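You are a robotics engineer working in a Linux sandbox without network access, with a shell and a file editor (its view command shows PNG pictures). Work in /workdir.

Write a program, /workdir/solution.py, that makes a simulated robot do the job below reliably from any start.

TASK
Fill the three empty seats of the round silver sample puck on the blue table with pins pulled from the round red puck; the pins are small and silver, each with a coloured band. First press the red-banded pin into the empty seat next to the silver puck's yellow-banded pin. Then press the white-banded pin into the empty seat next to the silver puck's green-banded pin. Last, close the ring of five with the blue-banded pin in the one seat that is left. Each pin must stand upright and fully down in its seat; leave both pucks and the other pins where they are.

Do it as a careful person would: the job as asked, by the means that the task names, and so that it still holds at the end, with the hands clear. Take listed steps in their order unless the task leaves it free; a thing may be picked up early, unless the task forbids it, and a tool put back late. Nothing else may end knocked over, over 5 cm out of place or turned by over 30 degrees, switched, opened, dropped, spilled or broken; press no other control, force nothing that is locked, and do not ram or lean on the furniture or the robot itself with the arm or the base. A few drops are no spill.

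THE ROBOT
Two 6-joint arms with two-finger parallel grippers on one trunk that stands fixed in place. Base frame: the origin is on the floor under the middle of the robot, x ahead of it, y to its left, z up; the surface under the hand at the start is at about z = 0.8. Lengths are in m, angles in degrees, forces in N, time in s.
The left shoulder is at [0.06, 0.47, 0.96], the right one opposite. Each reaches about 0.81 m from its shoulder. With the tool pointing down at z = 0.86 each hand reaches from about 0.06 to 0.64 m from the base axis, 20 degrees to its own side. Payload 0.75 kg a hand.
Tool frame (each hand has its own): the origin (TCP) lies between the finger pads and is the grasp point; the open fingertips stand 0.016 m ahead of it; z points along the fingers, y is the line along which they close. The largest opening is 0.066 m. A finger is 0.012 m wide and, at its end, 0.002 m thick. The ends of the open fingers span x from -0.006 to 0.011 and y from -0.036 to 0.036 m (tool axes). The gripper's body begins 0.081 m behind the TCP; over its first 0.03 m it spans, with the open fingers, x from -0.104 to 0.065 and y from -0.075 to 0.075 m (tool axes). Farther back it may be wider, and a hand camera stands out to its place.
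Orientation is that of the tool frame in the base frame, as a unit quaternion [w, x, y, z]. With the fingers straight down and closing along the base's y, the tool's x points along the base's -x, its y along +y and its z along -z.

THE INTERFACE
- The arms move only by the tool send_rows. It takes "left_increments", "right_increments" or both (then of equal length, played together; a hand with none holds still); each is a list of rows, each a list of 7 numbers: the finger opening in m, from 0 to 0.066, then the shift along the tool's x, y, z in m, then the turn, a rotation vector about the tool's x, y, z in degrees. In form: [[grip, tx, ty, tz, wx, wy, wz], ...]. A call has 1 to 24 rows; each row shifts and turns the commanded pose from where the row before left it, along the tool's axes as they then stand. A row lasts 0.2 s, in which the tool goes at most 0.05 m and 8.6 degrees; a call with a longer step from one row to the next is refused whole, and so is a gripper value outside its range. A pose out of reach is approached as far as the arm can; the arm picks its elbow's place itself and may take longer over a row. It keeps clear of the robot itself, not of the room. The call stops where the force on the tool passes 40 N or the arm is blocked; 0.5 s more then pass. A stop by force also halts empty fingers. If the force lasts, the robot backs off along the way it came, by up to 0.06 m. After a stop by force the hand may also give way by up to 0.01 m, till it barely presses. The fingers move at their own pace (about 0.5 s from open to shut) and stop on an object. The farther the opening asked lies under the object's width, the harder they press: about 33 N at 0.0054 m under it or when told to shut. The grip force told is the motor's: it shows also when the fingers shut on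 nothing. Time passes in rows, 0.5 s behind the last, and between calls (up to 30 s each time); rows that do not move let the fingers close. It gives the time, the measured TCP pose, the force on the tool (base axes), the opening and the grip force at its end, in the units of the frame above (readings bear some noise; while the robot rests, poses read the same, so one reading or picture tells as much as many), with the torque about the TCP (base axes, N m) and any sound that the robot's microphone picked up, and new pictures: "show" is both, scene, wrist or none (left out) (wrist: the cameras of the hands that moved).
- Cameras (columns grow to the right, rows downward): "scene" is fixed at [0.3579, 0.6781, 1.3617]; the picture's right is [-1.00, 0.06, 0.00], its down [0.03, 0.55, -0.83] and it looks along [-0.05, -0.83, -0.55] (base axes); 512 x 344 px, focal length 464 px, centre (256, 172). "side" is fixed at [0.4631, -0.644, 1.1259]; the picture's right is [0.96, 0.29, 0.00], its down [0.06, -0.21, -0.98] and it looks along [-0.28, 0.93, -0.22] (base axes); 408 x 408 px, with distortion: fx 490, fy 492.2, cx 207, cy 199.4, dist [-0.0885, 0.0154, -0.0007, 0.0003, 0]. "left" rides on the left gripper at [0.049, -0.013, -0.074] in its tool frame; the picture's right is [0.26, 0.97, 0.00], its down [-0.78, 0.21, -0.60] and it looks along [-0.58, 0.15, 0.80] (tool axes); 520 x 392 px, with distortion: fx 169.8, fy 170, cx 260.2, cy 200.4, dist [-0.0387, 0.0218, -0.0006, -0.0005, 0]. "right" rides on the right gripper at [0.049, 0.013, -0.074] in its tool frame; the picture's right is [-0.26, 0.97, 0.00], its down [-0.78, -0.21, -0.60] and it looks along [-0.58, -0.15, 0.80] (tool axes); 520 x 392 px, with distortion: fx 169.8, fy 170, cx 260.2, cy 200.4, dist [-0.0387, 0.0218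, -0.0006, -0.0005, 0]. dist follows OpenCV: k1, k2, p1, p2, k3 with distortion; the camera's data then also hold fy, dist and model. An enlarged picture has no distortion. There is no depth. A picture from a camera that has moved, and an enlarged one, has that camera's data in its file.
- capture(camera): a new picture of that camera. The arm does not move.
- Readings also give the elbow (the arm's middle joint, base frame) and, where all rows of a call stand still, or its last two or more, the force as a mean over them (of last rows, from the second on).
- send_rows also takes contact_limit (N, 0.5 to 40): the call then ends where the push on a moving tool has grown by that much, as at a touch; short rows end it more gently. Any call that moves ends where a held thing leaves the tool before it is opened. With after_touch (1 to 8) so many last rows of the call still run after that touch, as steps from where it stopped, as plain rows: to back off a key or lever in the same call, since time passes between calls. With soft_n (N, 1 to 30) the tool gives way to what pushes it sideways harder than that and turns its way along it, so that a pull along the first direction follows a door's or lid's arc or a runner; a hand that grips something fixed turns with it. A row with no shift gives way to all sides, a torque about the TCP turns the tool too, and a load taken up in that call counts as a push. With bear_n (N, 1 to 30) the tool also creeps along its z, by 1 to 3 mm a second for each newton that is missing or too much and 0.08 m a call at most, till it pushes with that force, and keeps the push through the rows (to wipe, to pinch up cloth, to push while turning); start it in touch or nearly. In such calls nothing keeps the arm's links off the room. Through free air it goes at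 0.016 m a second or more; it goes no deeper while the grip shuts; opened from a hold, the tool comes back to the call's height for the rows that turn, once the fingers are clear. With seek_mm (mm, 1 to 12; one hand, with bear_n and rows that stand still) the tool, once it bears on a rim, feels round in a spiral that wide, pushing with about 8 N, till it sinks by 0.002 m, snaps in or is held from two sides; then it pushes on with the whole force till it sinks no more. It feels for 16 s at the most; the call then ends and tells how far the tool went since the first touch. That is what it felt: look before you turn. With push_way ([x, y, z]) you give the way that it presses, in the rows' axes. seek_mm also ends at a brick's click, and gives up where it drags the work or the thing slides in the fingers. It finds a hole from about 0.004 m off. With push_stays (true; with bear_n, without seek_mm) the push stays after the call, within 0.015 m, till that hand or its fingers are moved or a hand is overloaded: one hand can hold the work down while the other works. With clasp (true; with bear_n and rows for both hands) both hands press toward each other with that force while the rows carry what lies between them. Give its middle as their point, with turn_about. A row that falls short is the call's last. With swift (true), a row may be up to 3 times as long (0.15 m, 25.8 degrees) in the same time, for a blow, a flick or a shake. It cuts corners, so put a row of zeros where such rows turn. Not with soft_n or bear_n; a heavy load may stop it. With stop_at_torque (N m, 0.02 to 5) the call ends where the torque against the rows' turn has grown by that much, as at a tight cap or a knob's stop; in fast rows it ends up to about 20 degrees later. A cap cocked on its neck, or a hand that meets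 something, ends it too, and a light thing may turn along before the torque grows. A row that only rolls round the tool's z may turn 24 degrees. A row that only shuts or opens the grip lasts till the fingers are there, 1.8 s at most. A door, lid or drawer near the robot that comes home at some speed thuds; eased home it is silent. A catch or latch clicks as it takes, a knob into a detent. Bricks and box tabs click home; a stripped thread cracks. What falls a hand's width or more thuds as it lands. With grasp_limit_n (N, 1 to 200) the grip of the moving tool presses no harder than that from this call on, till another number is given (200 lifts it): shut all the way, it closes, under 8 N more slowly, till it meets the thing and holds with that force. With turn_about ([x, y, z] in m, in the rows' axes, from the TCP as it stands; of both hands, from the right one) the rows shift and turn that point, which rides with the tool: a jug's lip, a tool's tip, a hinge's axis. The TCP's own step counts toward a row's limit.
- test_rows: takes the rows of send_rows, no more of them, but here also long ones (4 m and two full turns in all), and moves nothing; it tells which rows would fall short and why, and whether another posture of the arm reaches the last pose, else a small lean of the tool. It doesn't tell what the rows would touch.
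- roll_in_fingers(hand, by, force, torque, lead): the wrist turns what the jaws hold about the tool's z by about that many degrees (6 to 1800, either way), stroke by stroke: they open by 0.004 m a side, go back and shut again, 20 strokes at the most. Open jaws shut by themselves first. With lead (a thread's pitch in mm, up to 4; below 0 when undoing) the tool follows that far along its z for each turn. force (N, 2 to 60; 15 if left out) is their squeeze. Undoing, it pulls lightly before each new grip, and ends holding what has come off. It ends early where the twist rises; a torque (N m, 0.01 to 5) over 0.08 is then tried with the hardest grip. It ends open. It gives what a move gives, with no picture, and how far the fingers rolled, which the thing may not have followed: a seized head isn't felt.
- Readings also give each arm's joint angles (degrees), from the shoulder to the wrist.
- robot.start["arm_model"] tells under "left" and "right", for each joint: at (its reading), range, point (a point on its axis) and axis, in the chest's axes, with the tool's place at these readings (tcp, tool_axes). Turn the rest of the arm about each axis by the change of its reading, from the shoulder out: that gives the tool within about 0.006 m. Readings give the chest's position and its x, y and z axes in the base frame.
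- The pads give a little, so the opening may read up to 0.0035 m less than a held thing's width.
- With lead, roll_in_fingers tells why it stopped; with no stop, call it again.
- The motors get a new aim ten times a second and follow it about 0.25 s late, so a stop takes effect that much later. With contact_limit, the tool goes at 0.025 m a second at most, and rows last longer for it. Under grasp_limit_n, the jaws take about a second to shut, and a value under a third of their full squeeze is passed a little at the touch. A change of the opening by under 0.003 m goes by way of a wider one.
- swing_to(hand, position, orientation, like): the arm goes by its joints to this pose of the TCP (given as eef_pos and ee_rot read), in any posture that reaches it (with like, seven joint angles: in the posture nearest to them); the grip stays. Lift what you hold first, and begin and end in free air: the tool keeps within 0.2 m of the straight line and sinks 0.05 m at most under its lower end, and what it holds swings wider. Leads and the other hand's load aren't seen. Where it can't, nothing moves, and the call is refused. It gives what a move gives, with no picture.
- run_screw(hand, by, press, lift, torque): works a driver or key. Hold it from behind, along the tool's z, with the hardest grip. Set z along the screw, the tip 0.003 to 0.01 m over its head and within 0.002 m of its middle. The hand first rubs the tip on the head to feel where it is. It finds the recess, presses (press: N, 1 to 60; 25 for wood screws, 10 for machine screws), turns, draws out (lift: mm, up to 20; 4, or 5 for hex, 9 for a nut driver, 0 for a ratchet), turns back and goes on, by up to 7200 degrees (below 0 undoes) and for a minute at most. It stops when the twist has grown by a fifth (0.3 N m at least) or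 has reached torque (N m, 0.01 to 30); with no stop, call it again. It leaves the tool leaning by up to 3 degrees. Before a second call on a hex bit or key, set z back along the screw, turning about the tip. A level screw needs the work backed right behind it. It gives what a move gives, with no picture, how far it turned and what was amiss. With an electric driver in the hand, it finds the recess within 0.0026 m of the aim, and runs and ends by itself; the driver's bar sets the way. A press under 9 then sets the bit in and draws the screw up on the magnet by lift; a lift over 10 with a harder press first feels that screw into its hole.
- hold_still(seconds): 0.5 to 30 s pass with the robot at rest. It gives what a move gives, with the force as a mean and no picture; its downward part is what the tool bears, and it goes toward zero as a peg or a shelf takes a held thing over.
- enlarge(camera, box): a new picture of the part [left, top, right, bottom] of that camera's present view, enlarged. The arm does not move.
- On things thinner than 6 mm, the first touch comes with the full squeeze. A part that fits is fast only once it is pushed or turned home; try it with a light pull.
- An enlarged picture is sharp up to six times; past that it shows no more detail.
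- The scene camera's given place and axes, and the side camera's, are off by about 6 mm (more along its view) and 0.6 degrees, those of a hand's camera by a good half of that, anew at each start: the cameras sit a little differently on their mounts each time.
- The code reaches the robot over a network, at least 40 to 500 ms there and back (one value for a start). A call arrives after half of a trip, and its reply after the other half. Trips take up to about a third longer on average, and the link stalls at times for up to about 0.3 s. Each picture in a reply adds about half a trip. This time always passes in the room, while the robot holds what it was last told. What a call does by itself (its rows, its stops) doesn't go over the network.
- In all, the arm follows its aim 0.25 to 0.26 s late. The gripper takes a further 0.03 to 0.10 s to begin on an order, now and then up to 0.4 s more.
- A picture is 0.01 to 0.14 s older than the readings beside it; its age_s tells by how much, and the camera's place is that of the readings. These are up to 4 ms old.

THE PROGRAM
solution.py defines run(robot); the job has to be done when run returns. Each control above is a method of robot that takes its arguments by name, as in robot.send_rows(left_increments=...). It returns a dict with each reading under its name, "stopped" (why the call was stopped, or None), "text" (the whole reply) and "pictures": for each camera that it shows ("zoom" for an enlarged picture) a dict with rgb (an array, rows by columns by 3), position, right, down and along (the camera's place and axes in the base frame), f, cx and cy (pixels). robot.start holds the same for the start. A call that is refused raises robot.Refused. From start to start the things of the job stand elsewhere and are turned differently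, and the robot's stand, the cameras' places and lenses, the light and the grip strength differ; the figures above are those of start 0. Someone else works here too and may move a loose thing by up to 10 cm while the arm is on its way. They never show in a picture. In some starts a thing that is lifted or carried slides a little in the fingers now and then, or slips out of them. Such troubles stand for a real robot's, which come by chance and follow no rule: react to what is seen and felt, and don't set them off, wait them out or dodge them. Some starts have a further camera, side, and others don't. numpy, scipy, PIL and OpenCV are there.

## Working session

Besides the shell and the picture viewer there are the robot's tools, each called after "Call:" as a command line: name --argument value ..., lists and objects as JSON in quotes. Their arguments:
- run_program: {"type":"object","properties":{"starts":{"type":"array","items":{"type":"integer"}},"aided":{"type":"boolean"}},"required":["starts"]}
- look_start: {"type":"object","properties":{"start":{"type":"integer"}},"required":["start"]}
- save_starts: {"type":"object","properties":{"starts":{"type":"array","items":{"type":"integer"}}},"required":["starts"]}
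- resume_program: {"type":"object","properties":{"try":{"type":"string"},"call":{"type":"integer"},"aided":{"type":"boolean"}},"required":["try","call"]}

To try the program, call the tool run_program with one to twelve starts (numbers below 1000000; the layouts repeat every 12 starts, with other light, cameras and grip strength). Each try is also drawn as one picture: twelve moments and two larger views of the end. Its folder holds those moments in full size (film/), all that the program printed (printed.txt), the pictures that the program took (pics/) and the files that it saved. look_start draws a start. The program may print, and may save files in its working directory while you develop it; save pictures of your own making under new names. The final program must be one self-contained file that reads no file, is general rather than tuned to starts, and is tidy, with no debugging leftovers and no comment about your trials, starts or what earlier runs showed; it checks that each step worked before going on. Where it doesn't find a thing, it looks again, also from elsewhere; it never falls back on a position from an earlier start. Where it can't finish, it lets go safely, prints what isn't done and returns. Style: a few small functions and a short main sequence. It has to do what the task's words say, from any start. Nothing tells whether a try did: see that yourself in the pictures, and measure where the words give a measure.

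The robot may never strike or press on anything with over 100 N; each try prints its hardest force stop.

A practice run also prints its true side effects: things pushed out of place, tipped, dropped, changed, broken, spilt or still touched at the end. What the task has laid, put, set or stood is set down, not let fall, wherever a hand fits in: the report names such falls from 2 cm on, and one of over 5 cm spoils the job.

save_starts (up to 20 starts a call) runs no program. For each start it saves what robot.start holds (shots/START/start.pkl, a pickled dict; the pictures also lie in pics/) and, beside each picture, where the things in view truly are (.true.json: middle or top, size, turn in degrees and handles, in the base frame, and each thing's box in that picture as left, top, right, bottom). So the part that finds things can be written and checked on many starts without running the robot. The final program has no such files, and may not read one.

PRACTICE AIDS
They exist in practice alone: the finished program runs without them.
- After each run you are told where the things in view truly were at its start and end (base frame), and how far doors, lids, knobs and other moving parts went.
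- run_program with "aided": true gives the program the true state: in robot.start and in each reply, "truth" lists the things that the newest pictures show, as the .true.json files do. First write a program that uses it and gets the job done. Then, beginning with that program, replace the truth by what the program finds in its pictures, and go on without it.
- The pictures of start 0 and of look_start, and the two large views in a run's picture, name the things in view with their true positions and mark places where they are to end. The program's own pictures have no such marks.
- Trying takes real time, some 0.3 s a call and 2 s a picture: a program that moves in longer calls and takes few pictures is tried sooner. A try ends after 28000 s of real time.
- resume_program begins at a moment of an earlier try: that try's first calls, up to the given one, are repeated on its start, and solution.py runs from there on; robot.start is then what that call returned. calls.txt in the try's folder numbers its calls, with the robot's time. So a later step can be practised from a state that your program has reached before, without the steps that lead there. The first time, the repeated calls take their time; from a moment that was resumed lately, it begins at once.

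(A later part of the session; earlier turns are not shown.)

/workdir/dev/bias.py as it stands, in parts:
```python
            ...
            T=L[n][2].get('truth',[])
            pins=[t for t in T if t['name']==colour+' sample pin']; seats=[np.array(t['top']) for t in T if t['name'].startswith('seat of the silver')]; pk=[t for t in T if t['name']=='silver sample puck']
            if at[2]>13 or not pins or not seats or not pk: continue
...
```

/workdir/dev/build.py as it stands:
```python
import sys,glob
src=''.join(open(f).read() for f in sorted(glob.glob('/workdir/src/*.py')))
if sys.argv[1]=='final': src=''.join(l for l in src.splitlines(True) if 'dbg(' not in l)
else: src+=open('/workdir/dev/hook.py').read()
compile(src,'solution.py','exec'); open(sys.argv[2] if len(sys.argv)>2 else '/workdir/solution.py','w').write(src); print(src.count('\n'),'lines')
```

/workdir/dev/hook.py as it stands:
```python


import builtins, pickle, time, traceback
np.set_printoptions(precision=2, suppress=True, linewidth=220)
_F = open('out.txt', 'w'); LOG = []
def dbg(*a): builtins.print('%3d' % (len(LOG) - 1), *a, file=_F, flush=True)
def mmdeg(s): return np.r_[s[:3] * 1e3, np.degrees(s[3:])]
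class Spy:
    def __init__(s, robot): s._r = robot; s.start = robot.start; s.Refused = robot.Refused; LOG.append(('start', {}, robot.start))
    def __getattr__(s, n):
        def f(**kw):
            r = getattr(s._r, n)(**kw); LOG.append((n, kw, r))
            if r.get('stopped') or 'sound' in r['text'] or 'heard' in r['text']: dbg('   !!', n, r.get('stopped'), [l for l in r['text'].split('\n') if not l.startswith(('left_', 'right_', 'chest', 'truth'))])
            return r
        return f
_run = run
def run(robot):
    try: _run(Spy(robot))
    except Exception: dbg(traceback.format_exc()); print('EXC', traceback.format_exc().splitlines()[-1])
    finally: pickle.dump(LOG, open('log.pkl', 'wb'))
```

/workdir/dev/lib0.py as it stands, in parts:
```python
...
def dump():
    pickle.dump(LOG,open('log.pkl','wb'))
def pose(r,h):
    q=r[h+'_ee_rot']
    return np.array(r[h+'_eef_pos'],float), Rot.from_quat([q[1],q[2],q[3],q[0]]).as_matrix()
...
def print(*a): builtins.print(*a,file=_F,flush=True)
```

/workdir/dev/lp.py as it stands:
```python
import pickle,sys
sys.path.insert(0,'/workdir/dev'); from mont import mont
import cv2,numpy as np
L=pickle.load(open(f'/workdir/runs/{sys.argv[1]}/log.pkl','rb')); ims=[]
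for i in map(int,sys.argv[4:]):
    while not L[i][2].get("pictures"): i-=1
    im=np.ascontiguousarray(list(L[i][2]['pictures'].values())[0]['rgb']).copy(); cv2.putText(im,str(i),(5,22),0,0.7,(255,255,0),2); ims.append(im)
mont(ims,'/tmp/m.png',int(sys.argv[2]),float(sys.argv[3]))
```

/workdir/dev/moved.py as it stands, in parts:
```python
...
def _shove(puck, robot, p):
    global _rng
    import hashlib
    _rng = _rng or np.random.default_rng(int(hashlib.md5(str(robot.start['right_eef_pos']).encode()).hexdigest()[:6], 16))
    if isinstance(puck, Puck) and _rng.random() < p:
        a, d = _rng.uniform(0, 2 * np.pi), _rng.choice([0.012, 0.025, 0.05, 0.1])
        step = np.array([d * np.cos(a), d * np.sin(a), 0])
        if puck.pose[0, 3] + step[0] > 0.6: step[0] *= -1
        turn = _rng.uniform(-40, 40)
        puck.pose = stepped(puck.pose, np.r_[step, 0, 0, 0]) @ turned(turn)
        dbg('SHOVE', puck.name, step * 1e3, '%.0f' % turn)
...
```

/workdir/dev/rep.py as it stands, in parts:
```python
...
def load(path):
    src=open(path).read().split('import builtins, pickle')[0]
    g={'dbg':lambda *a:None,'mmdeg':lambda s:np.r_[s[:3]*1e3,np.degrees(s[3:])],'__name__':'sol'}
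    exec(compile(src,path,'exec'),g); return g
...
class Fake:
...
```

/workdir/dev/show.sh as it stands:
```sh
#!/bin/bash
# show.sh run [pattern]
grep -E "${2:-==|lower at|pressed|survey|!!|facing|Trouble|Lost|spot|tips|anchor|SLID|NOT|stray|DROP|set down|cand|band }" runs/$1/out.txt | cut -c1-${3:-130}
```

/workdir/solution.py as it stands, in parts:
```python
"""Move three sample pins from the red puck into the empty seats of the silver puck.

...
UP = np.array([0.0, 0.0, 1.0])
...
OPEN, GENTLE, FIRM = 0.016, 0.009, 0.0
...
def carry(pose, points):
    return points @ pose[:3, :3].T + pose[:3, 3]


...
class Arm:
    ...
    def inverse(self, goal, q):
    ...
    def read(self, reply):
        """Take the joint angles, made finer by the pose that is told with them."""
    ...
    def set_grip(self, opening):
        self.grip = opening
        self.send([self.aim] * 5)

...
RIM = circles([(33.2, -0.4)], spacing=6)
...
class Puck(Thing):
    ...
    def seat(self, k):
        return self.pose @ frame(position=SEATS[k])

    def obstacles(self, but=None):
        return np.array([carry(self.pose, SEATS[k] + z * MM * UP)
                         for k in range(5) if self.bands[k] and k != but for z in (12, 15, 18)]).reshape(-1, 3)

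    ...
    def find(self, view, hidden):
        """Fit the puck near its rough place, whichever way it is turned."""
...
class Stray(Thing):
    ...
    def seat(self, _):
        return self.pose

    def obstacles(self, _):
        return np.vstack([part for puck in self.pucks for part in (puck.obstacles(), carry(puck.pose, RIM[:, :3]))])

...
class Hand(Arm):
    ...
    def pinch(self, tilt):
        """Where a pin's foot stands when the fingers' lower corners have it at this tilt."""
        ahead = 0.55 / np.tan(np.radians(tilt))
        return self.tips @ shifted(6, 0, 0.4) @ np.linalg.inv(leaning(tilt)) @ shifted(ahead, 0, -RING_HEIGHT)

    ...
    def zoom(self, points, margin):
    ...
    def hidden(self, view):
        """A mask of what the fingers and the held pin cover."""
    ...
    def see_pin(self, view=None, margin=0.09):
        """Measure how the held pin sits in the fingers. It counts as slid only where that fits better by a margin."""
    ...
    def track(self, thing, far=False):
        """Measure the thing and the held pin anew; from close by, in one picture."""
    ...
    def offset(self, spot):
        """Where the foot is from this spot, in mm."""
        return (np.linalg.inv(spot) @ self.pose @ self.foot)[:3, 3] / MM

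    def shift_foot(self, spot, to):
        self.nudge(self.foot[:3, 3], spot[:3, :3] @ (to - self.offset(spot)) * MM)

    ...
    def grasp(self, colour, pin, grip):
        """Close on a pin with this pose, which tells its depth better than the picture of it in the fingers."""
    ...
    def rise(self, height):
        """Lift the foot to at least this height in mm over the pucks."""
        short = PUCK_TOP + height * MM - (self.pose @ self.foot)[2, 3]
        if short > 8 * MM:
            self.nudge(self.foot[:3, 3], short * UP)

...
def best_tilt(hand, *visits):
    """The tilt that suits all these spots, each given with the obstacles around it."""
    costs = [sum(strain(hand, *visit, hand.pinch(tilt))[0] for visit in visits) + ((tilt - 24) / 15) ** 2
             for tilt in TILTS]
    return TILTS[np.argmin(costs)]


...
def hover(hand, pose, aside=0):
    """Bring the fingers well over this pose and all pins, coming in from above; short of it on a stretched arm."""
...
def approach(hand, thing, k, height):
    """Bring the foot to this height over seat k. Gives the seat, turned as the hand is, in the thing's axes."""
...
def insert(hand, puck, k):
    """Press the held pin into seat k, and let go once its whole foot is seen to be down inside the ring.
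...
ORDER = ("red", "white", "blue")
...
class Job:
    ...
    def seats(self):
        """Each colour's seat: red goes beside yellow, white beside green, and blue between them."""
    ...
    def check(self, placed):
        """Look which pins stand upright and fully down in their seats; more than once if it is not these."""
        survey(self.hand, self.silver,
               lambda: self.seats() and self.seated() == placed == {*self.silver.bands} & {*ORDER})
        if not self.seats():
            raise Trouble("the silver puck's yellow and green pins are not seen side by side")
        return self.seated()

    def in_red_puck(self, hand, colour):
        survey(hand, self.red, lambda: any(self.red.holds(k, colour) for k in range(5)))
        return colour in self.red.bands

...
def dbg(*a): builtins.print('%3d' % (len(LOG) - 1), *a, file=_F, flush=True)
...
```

```bash
cd /workdir; dev/show.sh 030_start85 '==|SLID|pressed|aim|anchor|survey|Lost' 170; echo; dev/show.sh 030_start86 '==|SLID|pressed|aim|anchor|survey|Lost' 170; echo;  dev/show.sh 030_start91 '==|SLID|pressed|aim|anchor|survey|Lost|!!' 170; for r in runs/030*; do grep -E "==|pin q" $r/out.txt | awk -v r=$(basename $r) '/==/{c=$3" "$6; f=1; next} f{print r, c, $0; f=0}' | sed 's/pin q//; s/lean.*//' | cut -c1-140; done
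```

```text
 10   survey silver puck ['green', 'yellow', None, None, None] rim 0.1 [568.75  33.16 820.71] lean 3.6 ok
 13   survey red puck ['blue', 'green', 'yellow', 'white', 'red'] rim 0.1 [482.42 -65.08 821.16] lean 3.5 ok
 13 == red left tilt 42 from red puck
 51     anchor -0.24
 59     pin q 0.65 0.65 SLID [ 0.08  0.13 -1.09  0.73  0.5 ] corner at [-0.6  -0.17  3.97] lean 0.9 gap 0.0094
 59   survey silver puck ['green', 'yellow', None, None, None] rim 0.1 [570.67  34.49 822.36] lean 3.7 ok
 65   aim [-0.45  0.  ]
 71     pin q 0.67 0.67 SLID [ 0.14 -0.11  0.4  -0.43 -6.4 ] corner at [-0.3  -0.12  3.62] lean 7.2 gap 0.0094
 73     pin q 0.65 0.65 SLID [ 0.48 -0.05  0.22 -0.17 -6.52] corner at [-0.39 -0.08  3.47] lean 13.7 gap 0.0094
 73   pressed [ 0.69 -0.11  2.41] rim 0.61 3.50
 73     anchor 0.35
 73   aim [-0.85  0.  ]
 81   pressed [-0.21 -0.79  1.67] rim -0.07 2.71
 81     anchor -0.05
 81   aim [-0.85  0.4 ]
 87   pressed [-0.66 -0.5   1.7 ] rim -0.03 2.72
 94   survey silver puck ['green', 'yellow', 'red', None, None] rim 0.1 [567.96  33.12 820.99] lean 3.5 ok
 97   survey red puck ['blue', 'green', 'yellow', 'red', None] rim 0.0 [482.69 -63.43 821.36] lean 3.5 UNEXPECTED
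100   survey red puck ['blue', 'green', 'yellow', 'white', None] rim 0.1 [485.42 -64.72 824.02] lean 3.6 ok
100 == white left tilt 36 from red puck
120     anchor -0.43
128   survey silver puck ['green', 'yellow', 'red', None, None] rim 0.1 [570.14  33.16 821.93] lean 3.7 ok
134   aim [-0.45  0.  ]
142     pin q 0.45 0.45 SLID [-0.39 -0.06 -1.07 -0.06 -0.25] corner at [-1.23 -0.19  4.4 ] lean 1.4 gap 0.0094
148   pressed [-1.09 -0.52  0.16] rim -0.28 -0.10
155   survey silver puck ['green', 'yellow', 'red', None, 'white'] rim 0.1 [569.38  31.66 821.68] lean 3.6 ok
158   survey red puck ['blue', 'green', 'yellow', None, None] rim 0.2 [483.05 -63.74 821.92] lean 3.4 ok
158 == blue left tilt 42 from red puck
172     anchor 0.16
180   survey silver puck ['green', 'yellow', 'red', None, 'white'] rim 0.1 [570.46  34.24 821.98] lean 3.7 ok
186   aim [-0.45  0.  ]
188     pin q 0.59 0.59 SLID [-0.22 -0.11 -1.23 -0.51 -0.41] corner at [ 0.8  -0.14  4.15] lean 1.1 gap 0.0093
208   pressed [ 0.09 -1.73  3.  ] rim 2.47 2.83
208     anchor -0.12
208   aim [-0.45  0.  ]
214   pressed [-0.45  0.07 -0.14] rim -0.66 -0.33
221   survey silver puck ['green', 'yellow', 'red', 'blue', 'white'] rim 0.1 [567.39  32.59 821.01] lean 3.5 ok

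 10   survey silver puck [None, None, None, 'green', 'yellow'] rim 0.1 [379.95 126.3  817.45] lean 2.4 ok
 13   survey red puck ['blue', 'green', 'yellow', 'white', 'red'] rim 0.1 [ 380.39 -153.6   819.33] lean 2.2 ok
 13 == red right tilt 42 from red puck
 25     anchor -0.19
 33   survey silver puck [None, None, None, 'green', 'yellow'] rim 0.1 [379.91 126.68 816.02] lean 2.5 ok
 39   aim [-0.45  0.  ]
 47   pressed [ 0.33 -0.01  0.5 ] rim -0.10 0.40
 54   survey silver puck ['red', None, None, 'green', 'yellow'] rim 0.2 [379.31 127.14 818.27] lean 2.3 ok
 57   survey red puck ['blue', 'green', 'yellow', 'white', None] rim 0.2 [ 381.7  -152.4   820.17] lean 1.9 ok
 57 == white right tilt 39 from red puck
 71     anchor 0.12
 79   survey silver puck ['red', None, None, 'green', 'yellow'] rim 0.2 [379.17 126.18 816.16] lean 2.4 ok
 85   aim [-0.45  0.  ]
 99   pressed [ 1.31  0.08 -0.3 ] rim -0.84 -0.47
106   survey silver puck ['red', None, 'white', 'green', 'yellow'] rim 0.2 [377.69 126.26 817.8 ] lean 2.4 ok
109   survey red puck ['blue', 'green', 'yellow', None, None] rim 0.2 [ 380.11 -151.09  820.1 ] lean 1.9 ok
109 == blue right tilt 45 from red puck
121     anchor -0.57
129   survey silver puck ['red', None, 'white', 'green', 'yellow'] rim 0.2 [376.2  126.73 816.  ] lean 2.6 ok
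135   aim [-0.45  0.  ]
149   pressed [ 1.17  0.53 -0.23] rim -0.81 -0.35
156   survey silver puck ['red', 'white', 'blue', 'green', 'yellow'] rim 0.2 [377.6  126.84 816.7 ] lean 2.5 UNEXPECTED
159   survey silver puck ['red', 'blue', 'white', 'green', 'yellow'] rim 3.2 [378.23 126.29 817.2 ] lean 2.5 UNEXPECTED
162   survey silver puck ['red', 'blue', 'white', 'green', 'yellow'] rim 3.3 [377.58 127.94 817.89] lean 2.4 UNEXPECTED
162 == blue right tilt 45 from silver puck
174     anchor -0.33
182   survey silver puck ['red', None, 'white', 'green', 'yellow'] rim 0.2 [377.68 128.47 816.12] lean 2.6 ok
188   aim [-0.45  0.  ]
196   pressed [ 0.06 -0.32  1.92] rim -0.14 3.28
196     anchor -0.10
196   aim [0.15 0.4 ]
206   pressed [ 0.28 -0.08  1.99] rim -0.12 3.41
206     anchor -0.08
206   aim [-1.55  0.2 ]
212   pressed [-0.34 -0.47  1.88] rim -0.23 3.29
219   survey silver puck ['red', 'blue', 'white', 'green', 'yellow'] rim 0.2 [379.57 126.54 817.63] lean 2.4 ok

 10   survey silver puck ['green', 'yellow', None, None, None] rim 0.3 [531.8   90.65 827.39] lean 7.0 ok
 13   survey red puck ['blue', 'green', 'yellow', 'white', 'red'] rim 0.2 [ 616.82 -147.74  825.74] lean 6.4 ok
 13 == red right tilt 45 from red puck
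 27     anchor -0.02
 35   survey silver puck ['green', 'yellow', None, None, None] rim 0.3 [524.61  96.39 830.5 ] lean 6.4 ok
 42    !! send_rows stopped in row 5 (right hand): the force on the tool passed its limit at 40 N (the readings are from after the stop); the commanded pose is now the me
 44   aim [-0.45  0.  ]
 80   pressed [-0.47 -0.4  -0.22] rim -0.73 -0.42
 86   survey silver puck ['green', 'yellow', 'red', None, None] rim 0.3 [530.21  91.67 830.6 ] lean 6.8 ok
 89   survey red puck ['blue', 'green', 'yellow', 'white', None] rim 0.1 [ 616.27 -144.23  829.75] lean 6.1 ok
 89 == white right tilt 45 from red puck
105     anchor -0.24
113   survey silver puck ['green', 'yellow', 'red', None, None] rim 0.3 [523.92  93.61 829.92] lean 6.1 ok
119   aim [-0.45  0.  ]
139   pressed [ 0.46 -0.6  -0.25] rim -0.78 -0.42
145   survey silver puck ['green', 'yellow', 'red', None, 'white'] rim 0.3 [529.23  91.43 830.44] lean 6.8 ok
148   survey red puck ['blue', 'green', 'yellow', None, None] rim 0.1 [ 620.01 -145.79  830.7 ] lean 6.5 ok
148 == blue right tilt 42 from red puck
160     anchor -0.20
168   survey silver puck ['green', 'yellow', 'red', None, 'white'] rim 0.3 [529.89  91.43 831.54] lean 6.8 ok
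174   aim [-0.45  0.  ]
184   pressed [ 0.24 -0.49  0.49] rim -0.21 0.49
191   survey silver puck ['green', 'yellow', 'red', 'blue', 'white'] rim 0.3 [528.9   89.47 830.23] lean 6.7 ok
030_start84 red 21  25      0.47 0.47  [-0.64  0.74  0.51 -1.45 -0.56] corner at [-1.81  0.12  3.02] 
030_start85 red 42  51      0.61 0.61  [ 0.44  0.61  0.29 -1.14 -0.29] corner at [-0.49  0.    2.87] 
030_start85 white 36 120      0.50 0.50  [ 0.73 -0.53 -0.1   0.94 -1.36] corner at [-1.66 -0.39  3.26] 
030_start85 blue 42 172      0.56 0.56  [-0.21  0.15  0.12 -0.59 -0.13] corner at [ 0.52 -0.14  2.78] 
030_start86 red 42  25      0.55 0.55  [ 0.16 -0.09 -0.25 -0.04  1.9 ] corner at [-0.2   0.11  3.12] 
030_start86 white 39  71      0.47 0.47  [-0.12  0.44  0.03 -0.89 -1.28] corner at [-0.15  0.25  3.03] 
030_start86 blue 45 121      0.54 0.54  [ 0.8   0.44 -0.39  0.5   1.17] corner at [-1.25  0.38  3.2 ] 
030_start86 blue 45 174      0.47 0.47  [  0.87  -0.41   1.     1.99 -15.89] corner at [-1.82 -0.13  1.24] 
030_start87 red 21  25      0.52 0.52  [-0.37  0.41  0.45 -0.3  -0.7 ] corner at [-0.22  0.06  2.46] 
030_start87 white 18  75      0.38 0.38  [ 0.22  0.8  -0.99 -2.08  1.11] corner at [-1.85  0.42  3.91] 
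030_start87 blue 18 121      0.53 0.53  [-0.34 -0.03  0.15 -0.15 -0.42] corner at [-0.74  0.04  2.54] 
030_start88 red 21  27      0.55 0.55  [ 0.11  0.64  0.46 -0.15  0.33] corner at [-1.32  0.05  3.05] 
030_start88 white 18  79      0.48 0.48  [-0.74  0.48  0.51 -0.34 -0.96] corner at [-0.16 -0.03  3.1 ] 
030_start88 blue 21 125      0.51 0.51  [-0.21  0.59  0.03  0.09 -0.32] corner at [-0.65 -0.02  3.13] 
030_start89 red 24  25      0.50 0.50  [-0.08  0.8   0.36 -0.41 -0.36] corner at [-1.74  0.08  2.82] 
030_start89 white 24  69      0.45 0.45  [-0.59  0.83  0.3  -0.66 -0.95] corner at [-0.18 -0.    2.52] 
030_start89 blue 24 119      0.57 0.57  [ 0.14  0.4  -0.18  0.15  0.08] corner at [-0.46 -0.1   2.84] 
030_start90 red 18  25      0.54 0.54  [-0.51  0.36  0.59  0.11 -1.56] corner at [-1.21 -0.05  1.95] 
030_start90 white 18  69      0.49 0.49  [-1.03 -0.47  0.9  -0.7  -0.56] corner at [-0.64 -0.13  1.59] 
030_start90 blue 18 113      0.55 0.55  [-0.43 -0.02  0.78 -0.6   0.86] corner at [-0.46 -0.09  2.67] 
030_start91 red 45  27      0.56 0.56  [-0.14 -0.2  -0.3   0.31  0.68] corner at [-0.35  0.13  3.66] 
030_start91 white 45 105      0.46 0.46  [-0.1  -1.48 -0.49  0.25  0.19] corner at [-0.78  0.01  3.5 ] 
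030_start91 blue 42 160      0.47 0.47  [ 0.1  -0.42 -0.29  0.38  0.88] corner at [-0.3   0.04  3.23] 
030_start92 red 36  25      0.58 0.58  [ 0.28  0.38 -0.12 -0.7  -0.68] corner at [-0.85  0.22  3.23] 
030_start92 white 45  69      0.48 0.48  [ 0.01  0.34 -0.22  0.05  0.74] corner at [-0.74  0.11  3.1 ] 
030_start92 blue 36 117      0.58 0.58  [-0.11 -0.87  0.18  0.79  0.08] corner at [-0.01 -0.04  2.98] 
030_start93 red 15  25      0.41 0.41  [-1.42 -0.9   1.98  0.64 -0.65] corner at [-0.62 -0.5   1.25] 
030_start93 white 15  71      0.48 0.48  [-0.77 -0.88  0.95  1.26 -0.77] corner at [-0.41 -0.24  2.31] 
030_start93 blue 18 115      0.52 0.52  [-0.75 -0.62  0.52 -0.42 -0.14] corner at [ 0.22 -0.04  2.55] 
030_start94 red 24  27      0.45 0.45  [-0.35 -0.42  0.35 -1.42 -0.46] corner at [-0.87  0.07  2.41] 
030_start94 white 30  71      0.50 0.50  [-0.45  0.51  0.35 -0.81 -0.46] corner at [-0.8   0.18  2.55] 
030_start94 blue 27 117      0.54 0.54  [ 0.18  0.09  0.21 -0.57 -0.32] corner at [-1.52  0.1   2.58] 
030_start95 red 21  25      0.38 0.38  [-1.01  0.85  0.89 -0.69 -0.41] corner at [0.28 0.35 2.19] 
030_start95 white 21  69      0.45 0.45  [-0.21  1.37  0.59 -0.01 -0.06] corner at [-0.5  -0.1   2.69] 
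030_start95 blue 21 117      0.57 0.57  [-0.1   0.03 -0.23  0.31  0.57] corner at [-0.48 -0.22  3.33] 
```

```bash
cd /workdir; cat > dev/dropexp.py <<'E'


# ---- dev only: drop pins over the silver puck and keep the pictures
import hashlib
SHOTS = []
def _fill(self):
    hand = self.hand
    rng = np.random.default_rng(int(hashlib.md5(str(self.robot.start['right_eef_pos']).encode()).hexdigest()[:6], 16))
    self.check(set()); seats = self.seats(); bands = list(self.silver.bands)
    for colour in ORDER:
        try:
            self.in_red_puck(hand, colour)
            k = self.red.bands.index(colour); goal = seats[colour]
            tilt = best_tilt(hand, (self.red.seat(k), self.red.obstacles(k)), (self.silver.seat(goal), self.silver.obstacles(goal)))
            dbg('==', colour, hand.name, 'tilt', tilt)
            hand.foot = hand.pinch(tilt)
            place = approach(hand, self.red, k, 22); place[:2, 3] = self.red.pins[k][:2, 3]
            h = rng.uniform(1.5, 3.5)
            for _ in range(14):
                at = hand.offset(self.red.pose @ place)
                if abs(at[0]) < 1 and abs(at[1]) < 1.5 and abs(at[2] - h) < 0.8: break
                hand.shift_foot(self.red.pose @ place, UP * (h if at[2] < 12 else 9)); hand.track(self.red)
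            dbg('  HIGH at', at)
            hand.grasp(colour, self.red.pose @ place, GENTLE)
            hand.shift_foot(self.red.pose @ place, 26 * UP); hand.see_pin()
            hover(hand, self.silver.pose); hand.track(self.silver, far=True)
            place = approach(hand, self.silver, goal, 24)
            to = np.r_[rng.normal(size=2) * rng.choice([2, 5]), rng.choice([8, 14, 24, 35])]
            hand.shift_foot(self.silver.pose @ place, to * [1, 1, 0] + UP * max(to[2], 22) if np.linalg.norm(to[:2]) > 4 else to)
            hand.see_pin(); dbg('  HELD gently', hand.offset(self.silver.pose @ place))
            hand.set_grip(FIRM); hand.set_grip(FIRM); hand.see_pin(); dbg('  HELD firmly')
            hand.holding = None; hand.set_grip(OPEN)
        except Lost as why:
            dbg('Lost', why); hand.holding = None; hand.set_grip(OPEN)
        hand.rise(45)
        for aside in (0, 30, -30):
            hover(hand, self.silver.pose, aside)
            view = hand.zoom(carry(self.silver.pose, RIM[:, :3]), 1.7)
            if self.silver.find(view, hand.hidden(view)):
                view = hand.track(self.silver, far=True); r = LOG[-1][2]
                SHOTS.append(dict(i=len(LOG) - 1, pic=r['pictures']['zoom'], cam=view.pose.copy(), pose=self.silver.pose.copy(), truth=r['truth'], colour=colour, bands=bands))
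        r = self.robot.capture(camera=hand.name)
        dbg('DROPPED', [(t['centre'], t['tilt']) for t in r['truth'] if t['name'] == colour + ' sample pin'], [t['centre'] for t in r['truth'] if t['name'] == 'silver sample puck'])
        pickle.dump(SHOTS, open('shots.pkl', 'wb'))
Job.fill = _fill
E
python3 dev/build.py dev; cat dev/dropexp.py >> solution.py; python3 dev/lp.py 030_start86 3 0.9 149 156 159 162 174 212
```

```text
1126 lines
```

View /tmp/m.png

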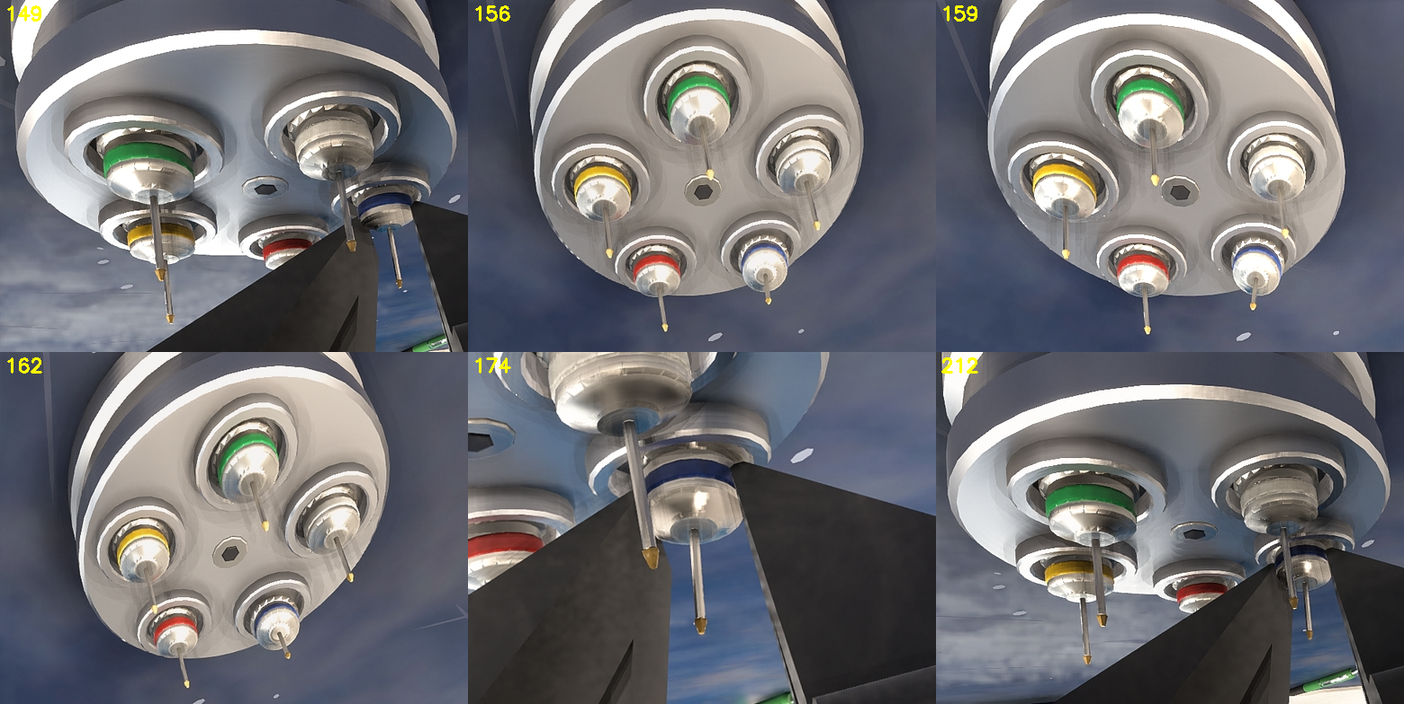

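```bash
cd /workdir; python3 - <<'E'
import pickle
L=pickle.load(open('runs/030_start86/log.pkl','rb'))
for i in range(144,157):
    n,kw,r=L[i]; print(i,n,r.get('right_eef_pos'),r.get('right_finger_gap'),len(kw.get('right_increments',[])),[(t['centre'],t['tilt']) for t in r.get('truth',[]) if t['name']=='blue sample pin'])
E
dev/show.sh 030_start86 '.' 150 | awk '$1>=147 && $1<=159' | grep -v colour
```

```text
144 send_rows [0.3824, 0.1495, 0.846] 0.0092 5 [([0.379, 0.16, 0.836], 2)]
145 enlarge None None 0 [([0.379, 0.16, 0.836], 2)]
146 send_rows [0.3823, 0.1497, 0.8413] 0.0092 8 [([0.379, 0.16, 0.832], 2)]
147 enlarge None None 0 [([0.379, 0.16, 0.832], 2)]
148 send_rows [0.3834, 0.1505, 0.8409] 0.0092 8 [([0.38, 0.161, 0.831], 1)]
149 enlarge None None 0 [([0.38, 0.161, 0.831], 1)]
150 send_rows [0.3846, 0.1522, 0.8469] 0.0092 5 [([0.381, 0.163, 0.837], 1)]
151 send_rows [0.3843, 0.1521, 0.846] 0.0161 5 [([0.38, 0.161, 0.833], 22)]
152 send_rows [0.384, 0.1501, 0.8633] 0.0161 12 [([0.38, 0.161, 0.833], 22)]
153 send_rows [0.3845, 0.1507, 0.8832] 0.0161 12 [([0.38, 0.161, 0.833], 22)]
154 send_rows [0.3746, 0.1116, 0.8926] 0.0161 13 [([0.38, 0.161, 0.833], 22)]
155 enlarge None None 0 [([0.38, 0.161, 0.833], 22)]
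156 enlarge None None 0 [([0.38, 0.161, 0.833], 22)]
147     pin q 0.54 0.55  [-0.    0.01  0.02 -0.06  0.08] corner at [-1.06  0.12  3.3 ] lean 1.0 gap 0.0092
147     fit silver puck q 0.57 [-0.06  0.12 -0.05 -0.02  0.02 -0.12]
147   lower at [0.36 0.68 0.41] miss 1.07 dipped
148       dq [0.  0.5 0.  0.  0.  0. ] miss [-0.01 -0.17 -0.38 -0.39 -0.23 -0.09] sag [ 0.03 -0.82  1.07 -0.19 -0.78  0.53] [0.14 0.82 0.39 0.   0.12 
149     pin q 0.54 0.55  [-0.    0.02  0.01  0.07 -0.04] corner at [-1.05  0.1   3.29] lean 1.0 gap 0.0092
149     fit silver puck q 0.55 [ 0.2   0.53  0.17  0.01 -0.01 -0.04]
149   pressed [ 1.17  0.53 -0.23] rim -0.81 -0.35
150       dq [0. 0. 0. 0. 0. 0.] miss [-0.02  0.08 -1.19  0.23  0.64 -0.41] sag [ 0.03 -0.82  1.07 -0.19 -0.78  0.53] [0.14 0.82 0.39 0.   0.12 0.06] 
152       dq [ 0.   -2.09  0.    0.99  1.99 -1.36] miss [-0.03  0.38  0.01 -0.2  -0.39  0.04] sag [ 0.03 -0.82  1.07 -0.19 -0.78  0.53] [0.14 0.82 0.3
152   facing cost 0.0 clr 9.0 el 56 w 43 sw 0
153       dq [ 0.   -2.05  0.    0.54  1.07 -1.64] miss [ 0.01  0.65 -0.8  -0.1   0.3  -0.01] sag [ 0.04 -0.92  1.06 -0.14 -0.68  0.52] [0.14 0.9  0.3
154       dq [ -8.01 -14.57  22.92  33.06 -11.74 -52.02] miss [-0.03 -0.63  1.08 -0.39 -0.42  0.67] sag [ 0.04 -1.08  1.23 -0.11 -0.76  0.52] [0.14 1.
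155     fit silver puck q 0.64 [-0.01  0.05 -0.21 -0.37 -0.07 -0.77]
156     fit silver puck q 0.62 [-0.22 -0.52 -1.2  -0.04 -0.01 -0.11]
156     seat 0 red q 0.67 [182.22  51.38  40.24] [ 0.76  0.47  0.09 -1.81 -1.96]
156     seat 1 white q 0.41 [196.91 183.08 171.7 ] [ 0.03 -0.23 -0.03  1.54  0.41]
156     seat 2 blue q 0.68 [221.6  209.86 191.2 ] [ 0.5   0.14 -0.05  0.09 -0.05]
156     seat 3 green q 0.59 [ 54.71 144.93  74.59] [ 0.19  0.01 -0.04 -0.08  0.07]
156     seat 4 yellow q 0.66 [215.41 168.56  32.7 ] [-0.13 -0.08  0.05  4.68  3.66]
156   survey silver puck ['red', 'white', 'blue', 'green', 'yellow'] rim 0.2 [377.6  126.84 816.7 ] lean 2.5 UNEXPECTED
156   facing cost 0.0 clr 9.0 el 56 w 44 sw 0
157       dq [ 2.64  0.75 -1.64  0.82  1.43 -0.87] miss [ 0.   -0.62  0.41 -0.44  0.05  0.4 ] sag [ 0.05 -0.83  0.96  0.04 -0.59  0.25] [0.14 0.82 0.3
158     fit silver puck q 0.64 [ 0.01 -0.1  -0.01 -0.48  0.01  0.79]
159     fit silver puck q 0.60 [ 0.02 -0.38 -0.5   0.01  0.03 -0.  ]
159     seat 0 red q 0.69 [195.18  55.77  44.33] [ 0.93  0.57  0.02 -0.31 -0.87]
159     seat 1 blue q 0.50 [ 88.12  87.38 103.87] [-0.39  1.82  1.6  16.52 -7.08]
159     seat 2 white q 0.58 [252.92 244.03 221.39] [ 0.51 -0.    0.01 -1.14 -1.07]
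159     seat 3 green q 0.63 [ 55.74 156.    78.36] [ 0.25 -0.    0.06  0.5  -0.13]
159     seat 4 yellow q 0.64 [225.63 170.66  28.69] [-0.16 -0.04  0.06  5.21  3.39]
159   survey silver puck ['red', 'blue', 'white', 'green', 'yellow'] rim 3.2 [378.23 126.29 817.2 ] lean 2.5 UNEXPECTED
159   facing cost 0.0 clr 9.0 el 56 w 44 sw 0
```

```bash
cd /workdir; dev/show.sh 030_start86 'dq|==|pressed' 200 | awk '$1>=109 && $1<=154'; python3 - <<'E'
import pickle,glob,re,numpy as np
out=[]
for d in sorted(glob.glob('runs/019*')+glob.glob('runs/028*')+glob.glob('runs/029*')+glob.glob('runs/030*')):
    L=pickle.load(open(d+'/log.pkl','rb'))
    for l in open(d+'/out.txt'):
        if 'dq [0. 0. 0. 0. 0. 0.]' in l:
            i=int(l.split()[0]); h=[k for k in L[i][1] if 'incr' in k][0].split('_')[0]
            j=i-1
            while L[j][0]!='send_rows': j-=1
            p=lambda k:np.array(L[k][2][h+'_eef_pos'])*1e3
            out.append((np.round(p(i)-p(j),1),np.round(p(i+1)-p(i),1),d[5:],i,l.split()[-1]))
out.sort(key=lambda o:-np.linalg.norm(o[0]))
print(len(out))
for o in out[:14]: print(*o)
E
```

```text
109 == blue right tilt 45 from red puck
110       dq [-12.99   1.31  11.05  66.79  -4.79 -97.31] miss [-0.2   0.46 -0.02 -0.17  0.29  0.23] sag [ 0.01 -0.47  0.21 -0.12 -0.26  0.12] [0.14 1.18 0.35 0.01 0.17 0.03] 0.46
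112       dq [-0.15  2.14 -0.82  5.05  1.42 -5.85] miss [ 0.19 -0.22  0.4   0.76 -0.5  -0.33] sag [ 0.09 -0.65  0.22 -0.05 -0.38  0.03] [0.12 1.03 0.35 0.02 0.15 0.04] 0.47
114       dq [ 0.    2.1   0.    4.67 -0.5  -4.76] miss [ 0.05  0.11 -0.   -0.01 -0.03 -0.07] sag [ 0.01 -0.56  0.06 -0.32 -0.18  0.16] [0.14 1.1  0.38 0.   0.19 0.03] 0.47
116       dq [ 0.    0.66  0.    0.41 -0.21 -0.71] miss [-0.05  0.14 -0.03 -0.12  0.31 -0.  ] sag [-0.   -0.59  0.06 -0.32 -0.17  0.18] [0.14 1.08 0.38 0.   0.19 0.03] 0.47
118       dq [0.   0.51 0.   0.   0.   0.  ] miss [-0.   -0.18 -0.07 -0.12 -0.04  0.4 ] sag [ 0.01 -0.62  0.06 -0.29 -0.25  0.18] [0.14 1.05 0.38 0.   0.2  0.03] 0.47
122       dq [ 0.   -3.98  0.   -5.55 -0.16  7.73] miss [ 0.   -0.04  0.02 -0.35 -0.01  0.37] sag [ 0.01 -0.62  0.06 -0.29 -0.25  0.18] [0.14 1.05 0.38 0.   0.2  0.03] 0.47
125       dq [ 0.   -2.02  0.   -2.09  0.28  3.15] miss [-0.03 -0.14 -0.04  0.33  0.17 -0.44] sag [ 0.01 -0.61  0.06 -0.21 -0.24  0.09] [0.14 1.05 0.38 0.   0.2  0.02] 0.47
126       dq [ 28.39  26.18 -49.47 -54.32  -2.27  75.13] miss [-0.06 -0.39  0.11 -0.49  0.1   0.37] sag [ 0.02 -0.58  0.07 -0.29 -0.29  0.2 ] [0.14 1.02 0.38 0.01 0.2  0.03] 0.66
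130       dq [ 10.56  16.54 -27.65 -51.81  20.2   77.05] miss [ 0.05  0.21 -1.26 -0.09  0.58 -0.44] sag [ 0.04 -0.42  0.03 -0.09 -0.33  0.05] [0.14 1.14 0.39 0.   0.19 0.01] 0.70
133       dq [ 0.15  1.41  0.15 -2.14 -0.35  3.28] miss [-0.04  0.54 -0.74  0.31  0.25 -0.6 ] sag [ 0.02 -0.5   0.3  -0.06 -0.56  0.23] [0.14 1.08 0.34 0.   0.14 0.03] 0.70
136       dq [ 0.    1.1   0.   -0.25 -0.82  0.58] miss [-0.   -0.2  -0.11 -0.44 -0.18  0.25] sag [ 0.04 -0.72  0.58 -0.18 -0.66  0.47] [0.14 0.9  0.39 0.01 0.16 0.06] 0.70
138       dq [0.   0.62 0.   0.24 0.23 0.49] miss [ 0.01  0.06 -0.5   0.25  0.08 -0.3 ] sag [ 0.04 -0.67  0.6  -0.07 -0.61  0.41] [0.14 0.94 0.39 0.   0.15 0.05] 0.70
140       dq [ 0.    0.17  0.   -0.19  0.35  0.68] miss [ 0.   -0.04 -1.47  0.1   0.57 -0.1 ] sag [ 0.04 -0.69  0.73 -0.13 -0.63  0.48] [0.14 0.93 0.39 0.   0.15 0.06] 0.70
142       dq [0.   0.31 0.   0.72 0.71 0.1 ] miss [ 0.01  0.55 -0.74  0.07  0.18  0.01] sag [ 0.04 -0.67  0.9  -0.16 -0.77  0.51] [0.14 0.94 0.39 0.   0.12 0.06] 0.70
144       dq [0.   0.12 0.   0.1  0.34 0.31] miss [ 0.01  0.04  0.02  0.05 -0.16 -0.09] sag [ 0.04 -0.81  1.07 -0.17 -0.82  0.51] [0.14 0.83 0.39 0.   0.11 0.06] 0.70
146       dq [0.   0.54 0.   0.   0.   0.  ] miss [ 0.02  0.26 -0.83  0.16  0.37 -0.3 ] sag [ 0.03 -0.82  1.07 -0.19 -0.78  0.53] [0.14 0.82 0.39 0.   0.12 0.06] 0.70
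148       dq [0.  0.5 0.  0.  0.  0. ] miss [-0.01 -0.17 -0.38 -0.39 -0.23 -0.09] sag [ 0.03 -0.82  1.07 -0.19 -0.78  0.53] [0.14 0.82 0.39 0.   0.12 0.06] 0.70
149   pressed [ 1.17  0.53 -0.23] rim -0.81 -0.35
150       dq [0. 0. 0. 0. 0. 0.] miss [-0.02  0.08 -1.19  0.23  0.64 -0.41] sag [ 0.03 -0.82  1.07 -0.19 -0.78  0.53] [0.14 0.82 0.39 0.   0.12 0.06] 0.70
152       dq [ 0.   -2.09  0.    0.99  1.99 -1.36] miss [-0.03  0.38  0.01 -0.2  -0.39  0.04] sag [ 0.03 -0.82  1.07 -0.19 -0.78  0.53] [0.14 0.82 0.39 0.   0.12 0.06] 0.70
153       dq [ 0.   -2.05  0.    0.54  1.07 -1.64] miss [ 0.01  0.65 -0.8  -0.1   0.3  -0.01] sag [ 0.04 -0.92  1.06 -0.14 -0.68  0.52] [0.14 0.9  0.39 0.01 0.14 0.06] 0.70
154       dq [ -8.01 -14.57  22.92  33.06 -11.74 -52.02] miss [-0.03 -0.63  1.08 -0.39 -0.42  0.67] sag [ 0.04 -1.08  1.23 -0.11 -0.76  0.52] [0.14 1.03 0.39 0.01 0.12 0.06] 0.66
117
[1.2 1.7 6. ] [-0.3 -0.1 -0.9] 030_start86 150 0.70
[0.6 1.9 5.3] [ 0.2  0.  -0.1] 019_start43 61 0.73
[0.4 0.7 2.9] [ 0.3 -0.1 -0.7] 029_start74 48 0.70
[0.5 0.5 2.6] [ 0.  -0.8 -0.6] 029_start74 146 0.70
[0.6 0.7 2.1] [ 0.5 -0.3  0. ] 019_start34 60 0.62
[ 0.5 -0.2  1.7] [0.2 0.8 0.3] 019_start39 141 0.61
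[0.4 0.3 1.6] [0.1 0.2 0.6] 029_start79 166 0.71
[0.3 0.2 1.3] [-0.1 -0.4 -0.2] 030_start86 100 0.68
[ 1.2 -0.1  0.4] [0.2 0.2 0. ] 029_start83 94 0.50
[ 1.  -0.6  0.5] [0.3 0.  0. ] 030_start89 48 0.48
[ 0.6 -0.2  0.9] [0.2 0.1 0.1] 030_start86 48 0.70
[0.7 0.  0.8] [-0.7 -0.7 -2. ] 029_start74 94 0.68
[0.4 0.8 0. ] [0.4 0.4 0.3] 019_start36 53 0.48
[ 0.5 -0.2  0.7] [-0.9  0.6  0.2] 030_start91 81 0.73
```

```bash
cd /workdir; python3 - <<'E'
import pickle,sys,numpy as np
sys.path.insert(0,'dev'); from rep import *
np.set_printoptions(precision=2,suppress=True,linewidth=200)
L=pickle.load(open('runs/030_start86/log.pkl','rb'))
g=load('runs/030_start86/solution.py'); F=Fake(L); A=g['Arm'](F,'right'); Rot=g['Rot']; aim=A.pose.copy(); qa=A.q
for i,(n,kw,r) in enumerate(L):
    if n=='send_rows' and 'right_increments' in kw:
        qs=[]
        for row in kw['right_increments']:
            aim=aim@g['frame'](Rot.from_rotvec(row[4:],degrees=True).as_matrix(),row[1:4]); qa=A.inverse(aim,qa); qs.append(qa)
        A.read(r)
        if 124<i<156: print(i,'q',np.degrees(A.q),'raw',r['right_joint angles'],'aim-q',np.degrees(qa-A.q),'pre',np.degrees(qs[-2]-A.q)[1:3],'F',r['right_force'],[l for l in r['text'].split('\n') if not l.startswith(('left','right','chest','truth','time'))])
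E
```

```text
125 q [  30.43   15.82  117.84   74.81   31.38 -101.91] raw [30.4, 15.8, 0.0, 117.9, 74.8, 31.4, -101.9] aim-q [ 0.04 -0.19  0.1  -0.53 -0.41  0.53] pre [-1.14  0.1 ] F [0.3, 2.1, -1.8] []
126 q [ 58.76  41.6   68.48  20.    29.2  -26.41] raw [58.8, 41.6, 0.0, 68.5, 20.0, 29.2, -26.4] aim-q [ 0.08 -0.57 -0.04  0.21 -0.39 -0.16] pre [ 0.58 -0.42] F [-3.6, -6.1, -1.7] []
130 q [ 69.37  58.35  39.57 -31.9   49.98  50.2 ] raw [69.4, 58.4, 0.0, 39.6, -31.9, 50.0, 50.2] aim-q [-0.   -1.14  1.28 -0.   -0.9   0.5 ] pre [0.18 0.89] F [-8.4, -24.0, -1.8] []
133 q [ 69.48  60.3   38.99 -33.73  49.88  52.88] raw [69.5, 60.3, 0.0, 39.0, -33.7, 49.9, 52.9] aim-q [ 0.06 -1.56  1.04 -0.36 -0.81  0.83] pre [-0.31  1.37] F [-6.0, -17.6, -2.8] []
136 q [ 69.48  61.2   38.87 -34.42  48.89  53.72] raw [69.5, 61.2, 0.0, 38.9, -34.4, 48.9, 53.7] aim-q [ 0.04 -1.04  0.69  0.26 -0.48  0.22] pre [0.04 0.69] F [1.0, -0.7, 0.9] []
138 q [ 69.48  61.88  38.37 -33.92  49.19  53.9 ] raw [69.5, 61.9, 0.0, 38.4, -33.9, 49.2, 53.9] aim-q [ 0.03 -1.25  1.1  -0.32 -0.69  0.71] pre [-0.13  1.1 ] F [-8.8, -23.6, -1.9] []
140 q [ 69.48  62.01  36.91 -34.01  50.12  54.48] raw [69.5, 62.0, 0.0, 36.9, -34.0, 50.1, 54.5] aim-q [ 0.04 -1.16  2.19 -0.23 -1.2   0.59] pre [-0.05  2.19] F [-10.5, -28.7, 0.9] []
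142 q [ 69.49  62.86  36.17 -33.22  51.01  54.59] raw [69.5, 62.9, 0.0, 36.2, -33.2, 51.0, 54.6] aim-q [ 0.03 -1.74  1.64 -0.23 -0.96  0.49] pre [-0.62  1.64] F [7.7, 22.5, -0.9] []
144 q [ 69.5   63.03  36.2  -33.07  51.19  54.81] raw [69.5, 63.0, 0.0, 36.2, -33.1, 51.2, 54.8] aim-q [ 0.03 -1.37  1.05 -0.22 -0.66  0.6 ] pre [-0.37  1.05] F [-2.9, -5.5, -1.8] []
146 q [ 69.52  63.83  35.37 -32.91  51.56  54.51] raw [69.5, 63.8, 0.0, 35.4, -32.9, 51.6, 54.5] aim-q [ 0.02 -1.6   1.89 -0.35 -1.15  0.83] pre [-0.6   1.89] F [-1.9, -4.0, -0.1] []
148 q [ 69.5   64.15  34.99 -33.3   51.34  54.41] raw [69.5, 64.2, 0.0, 35.0, -33.3, 51.3, 54.4] aim-q [ 0.05 -1.17  1.44  0.2  -0.55  0.62] pre [-0.17  1.44] F [-8.3, -22.8, 0.4] []
150 q [ 69.48  64.24  33.8  -33.07  51.97  54.  ] raw [69.5, 64.2, 0.0, 33.8, -33.1, 52.0, 54.0] aim-q [ 0.05 -1.43  2.26 -0.41 -1.42  0.94] pre [-1.43  2.26] F [-8.7, -25.6, -0.3] []
151 q [ 69.49  64.19  34.07 -33.11  51.79  54.31] raw [69.5, 64.2, 0.0, 34.1, -33.1, 51.8, 54.3] aim-q [ 0.05 -1.38  1.99 -0.38 -1.23  0.63] pre [-1.38  1.99] F [7.9, 18.0, 0.3] []
152 q [ 69.46  62.47  34.08 -32.32  53.39  52.99] raw [69.5, 62.5, 0.0, 34.1, -32.3, 53.4, 53.0] aim-q [ 0.07 -1.72  1.05  0.02 -0.39  0.49] pre [-2.72  1.05] F [10.0, 27.9, -1.4] []
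153 q [ 69.47  61.07  33.28 -31.87  54.76  51.33] raw [69.5, 61.0, 0.0, 33.3, -31.9, 54.8, 51.3] aim-q [ 0.03 -2.09  1.87 -0.04 -0.98  0.53] pre [-3.16  1.87] F [-5.0, -15.5, -3.9] []
154 q [61.43 45.87 57.29  0.81 42.6  -0.02] raw [61.4, 45.9, 0.0, 57.3, 0.8, 42.6, 0.0] aim-q [ 0.07 -0.85  0.15  0.28 -0.33 -0.15] pre [-2.01  0.54] F [-6.1, -12.4, -3.9] []
```

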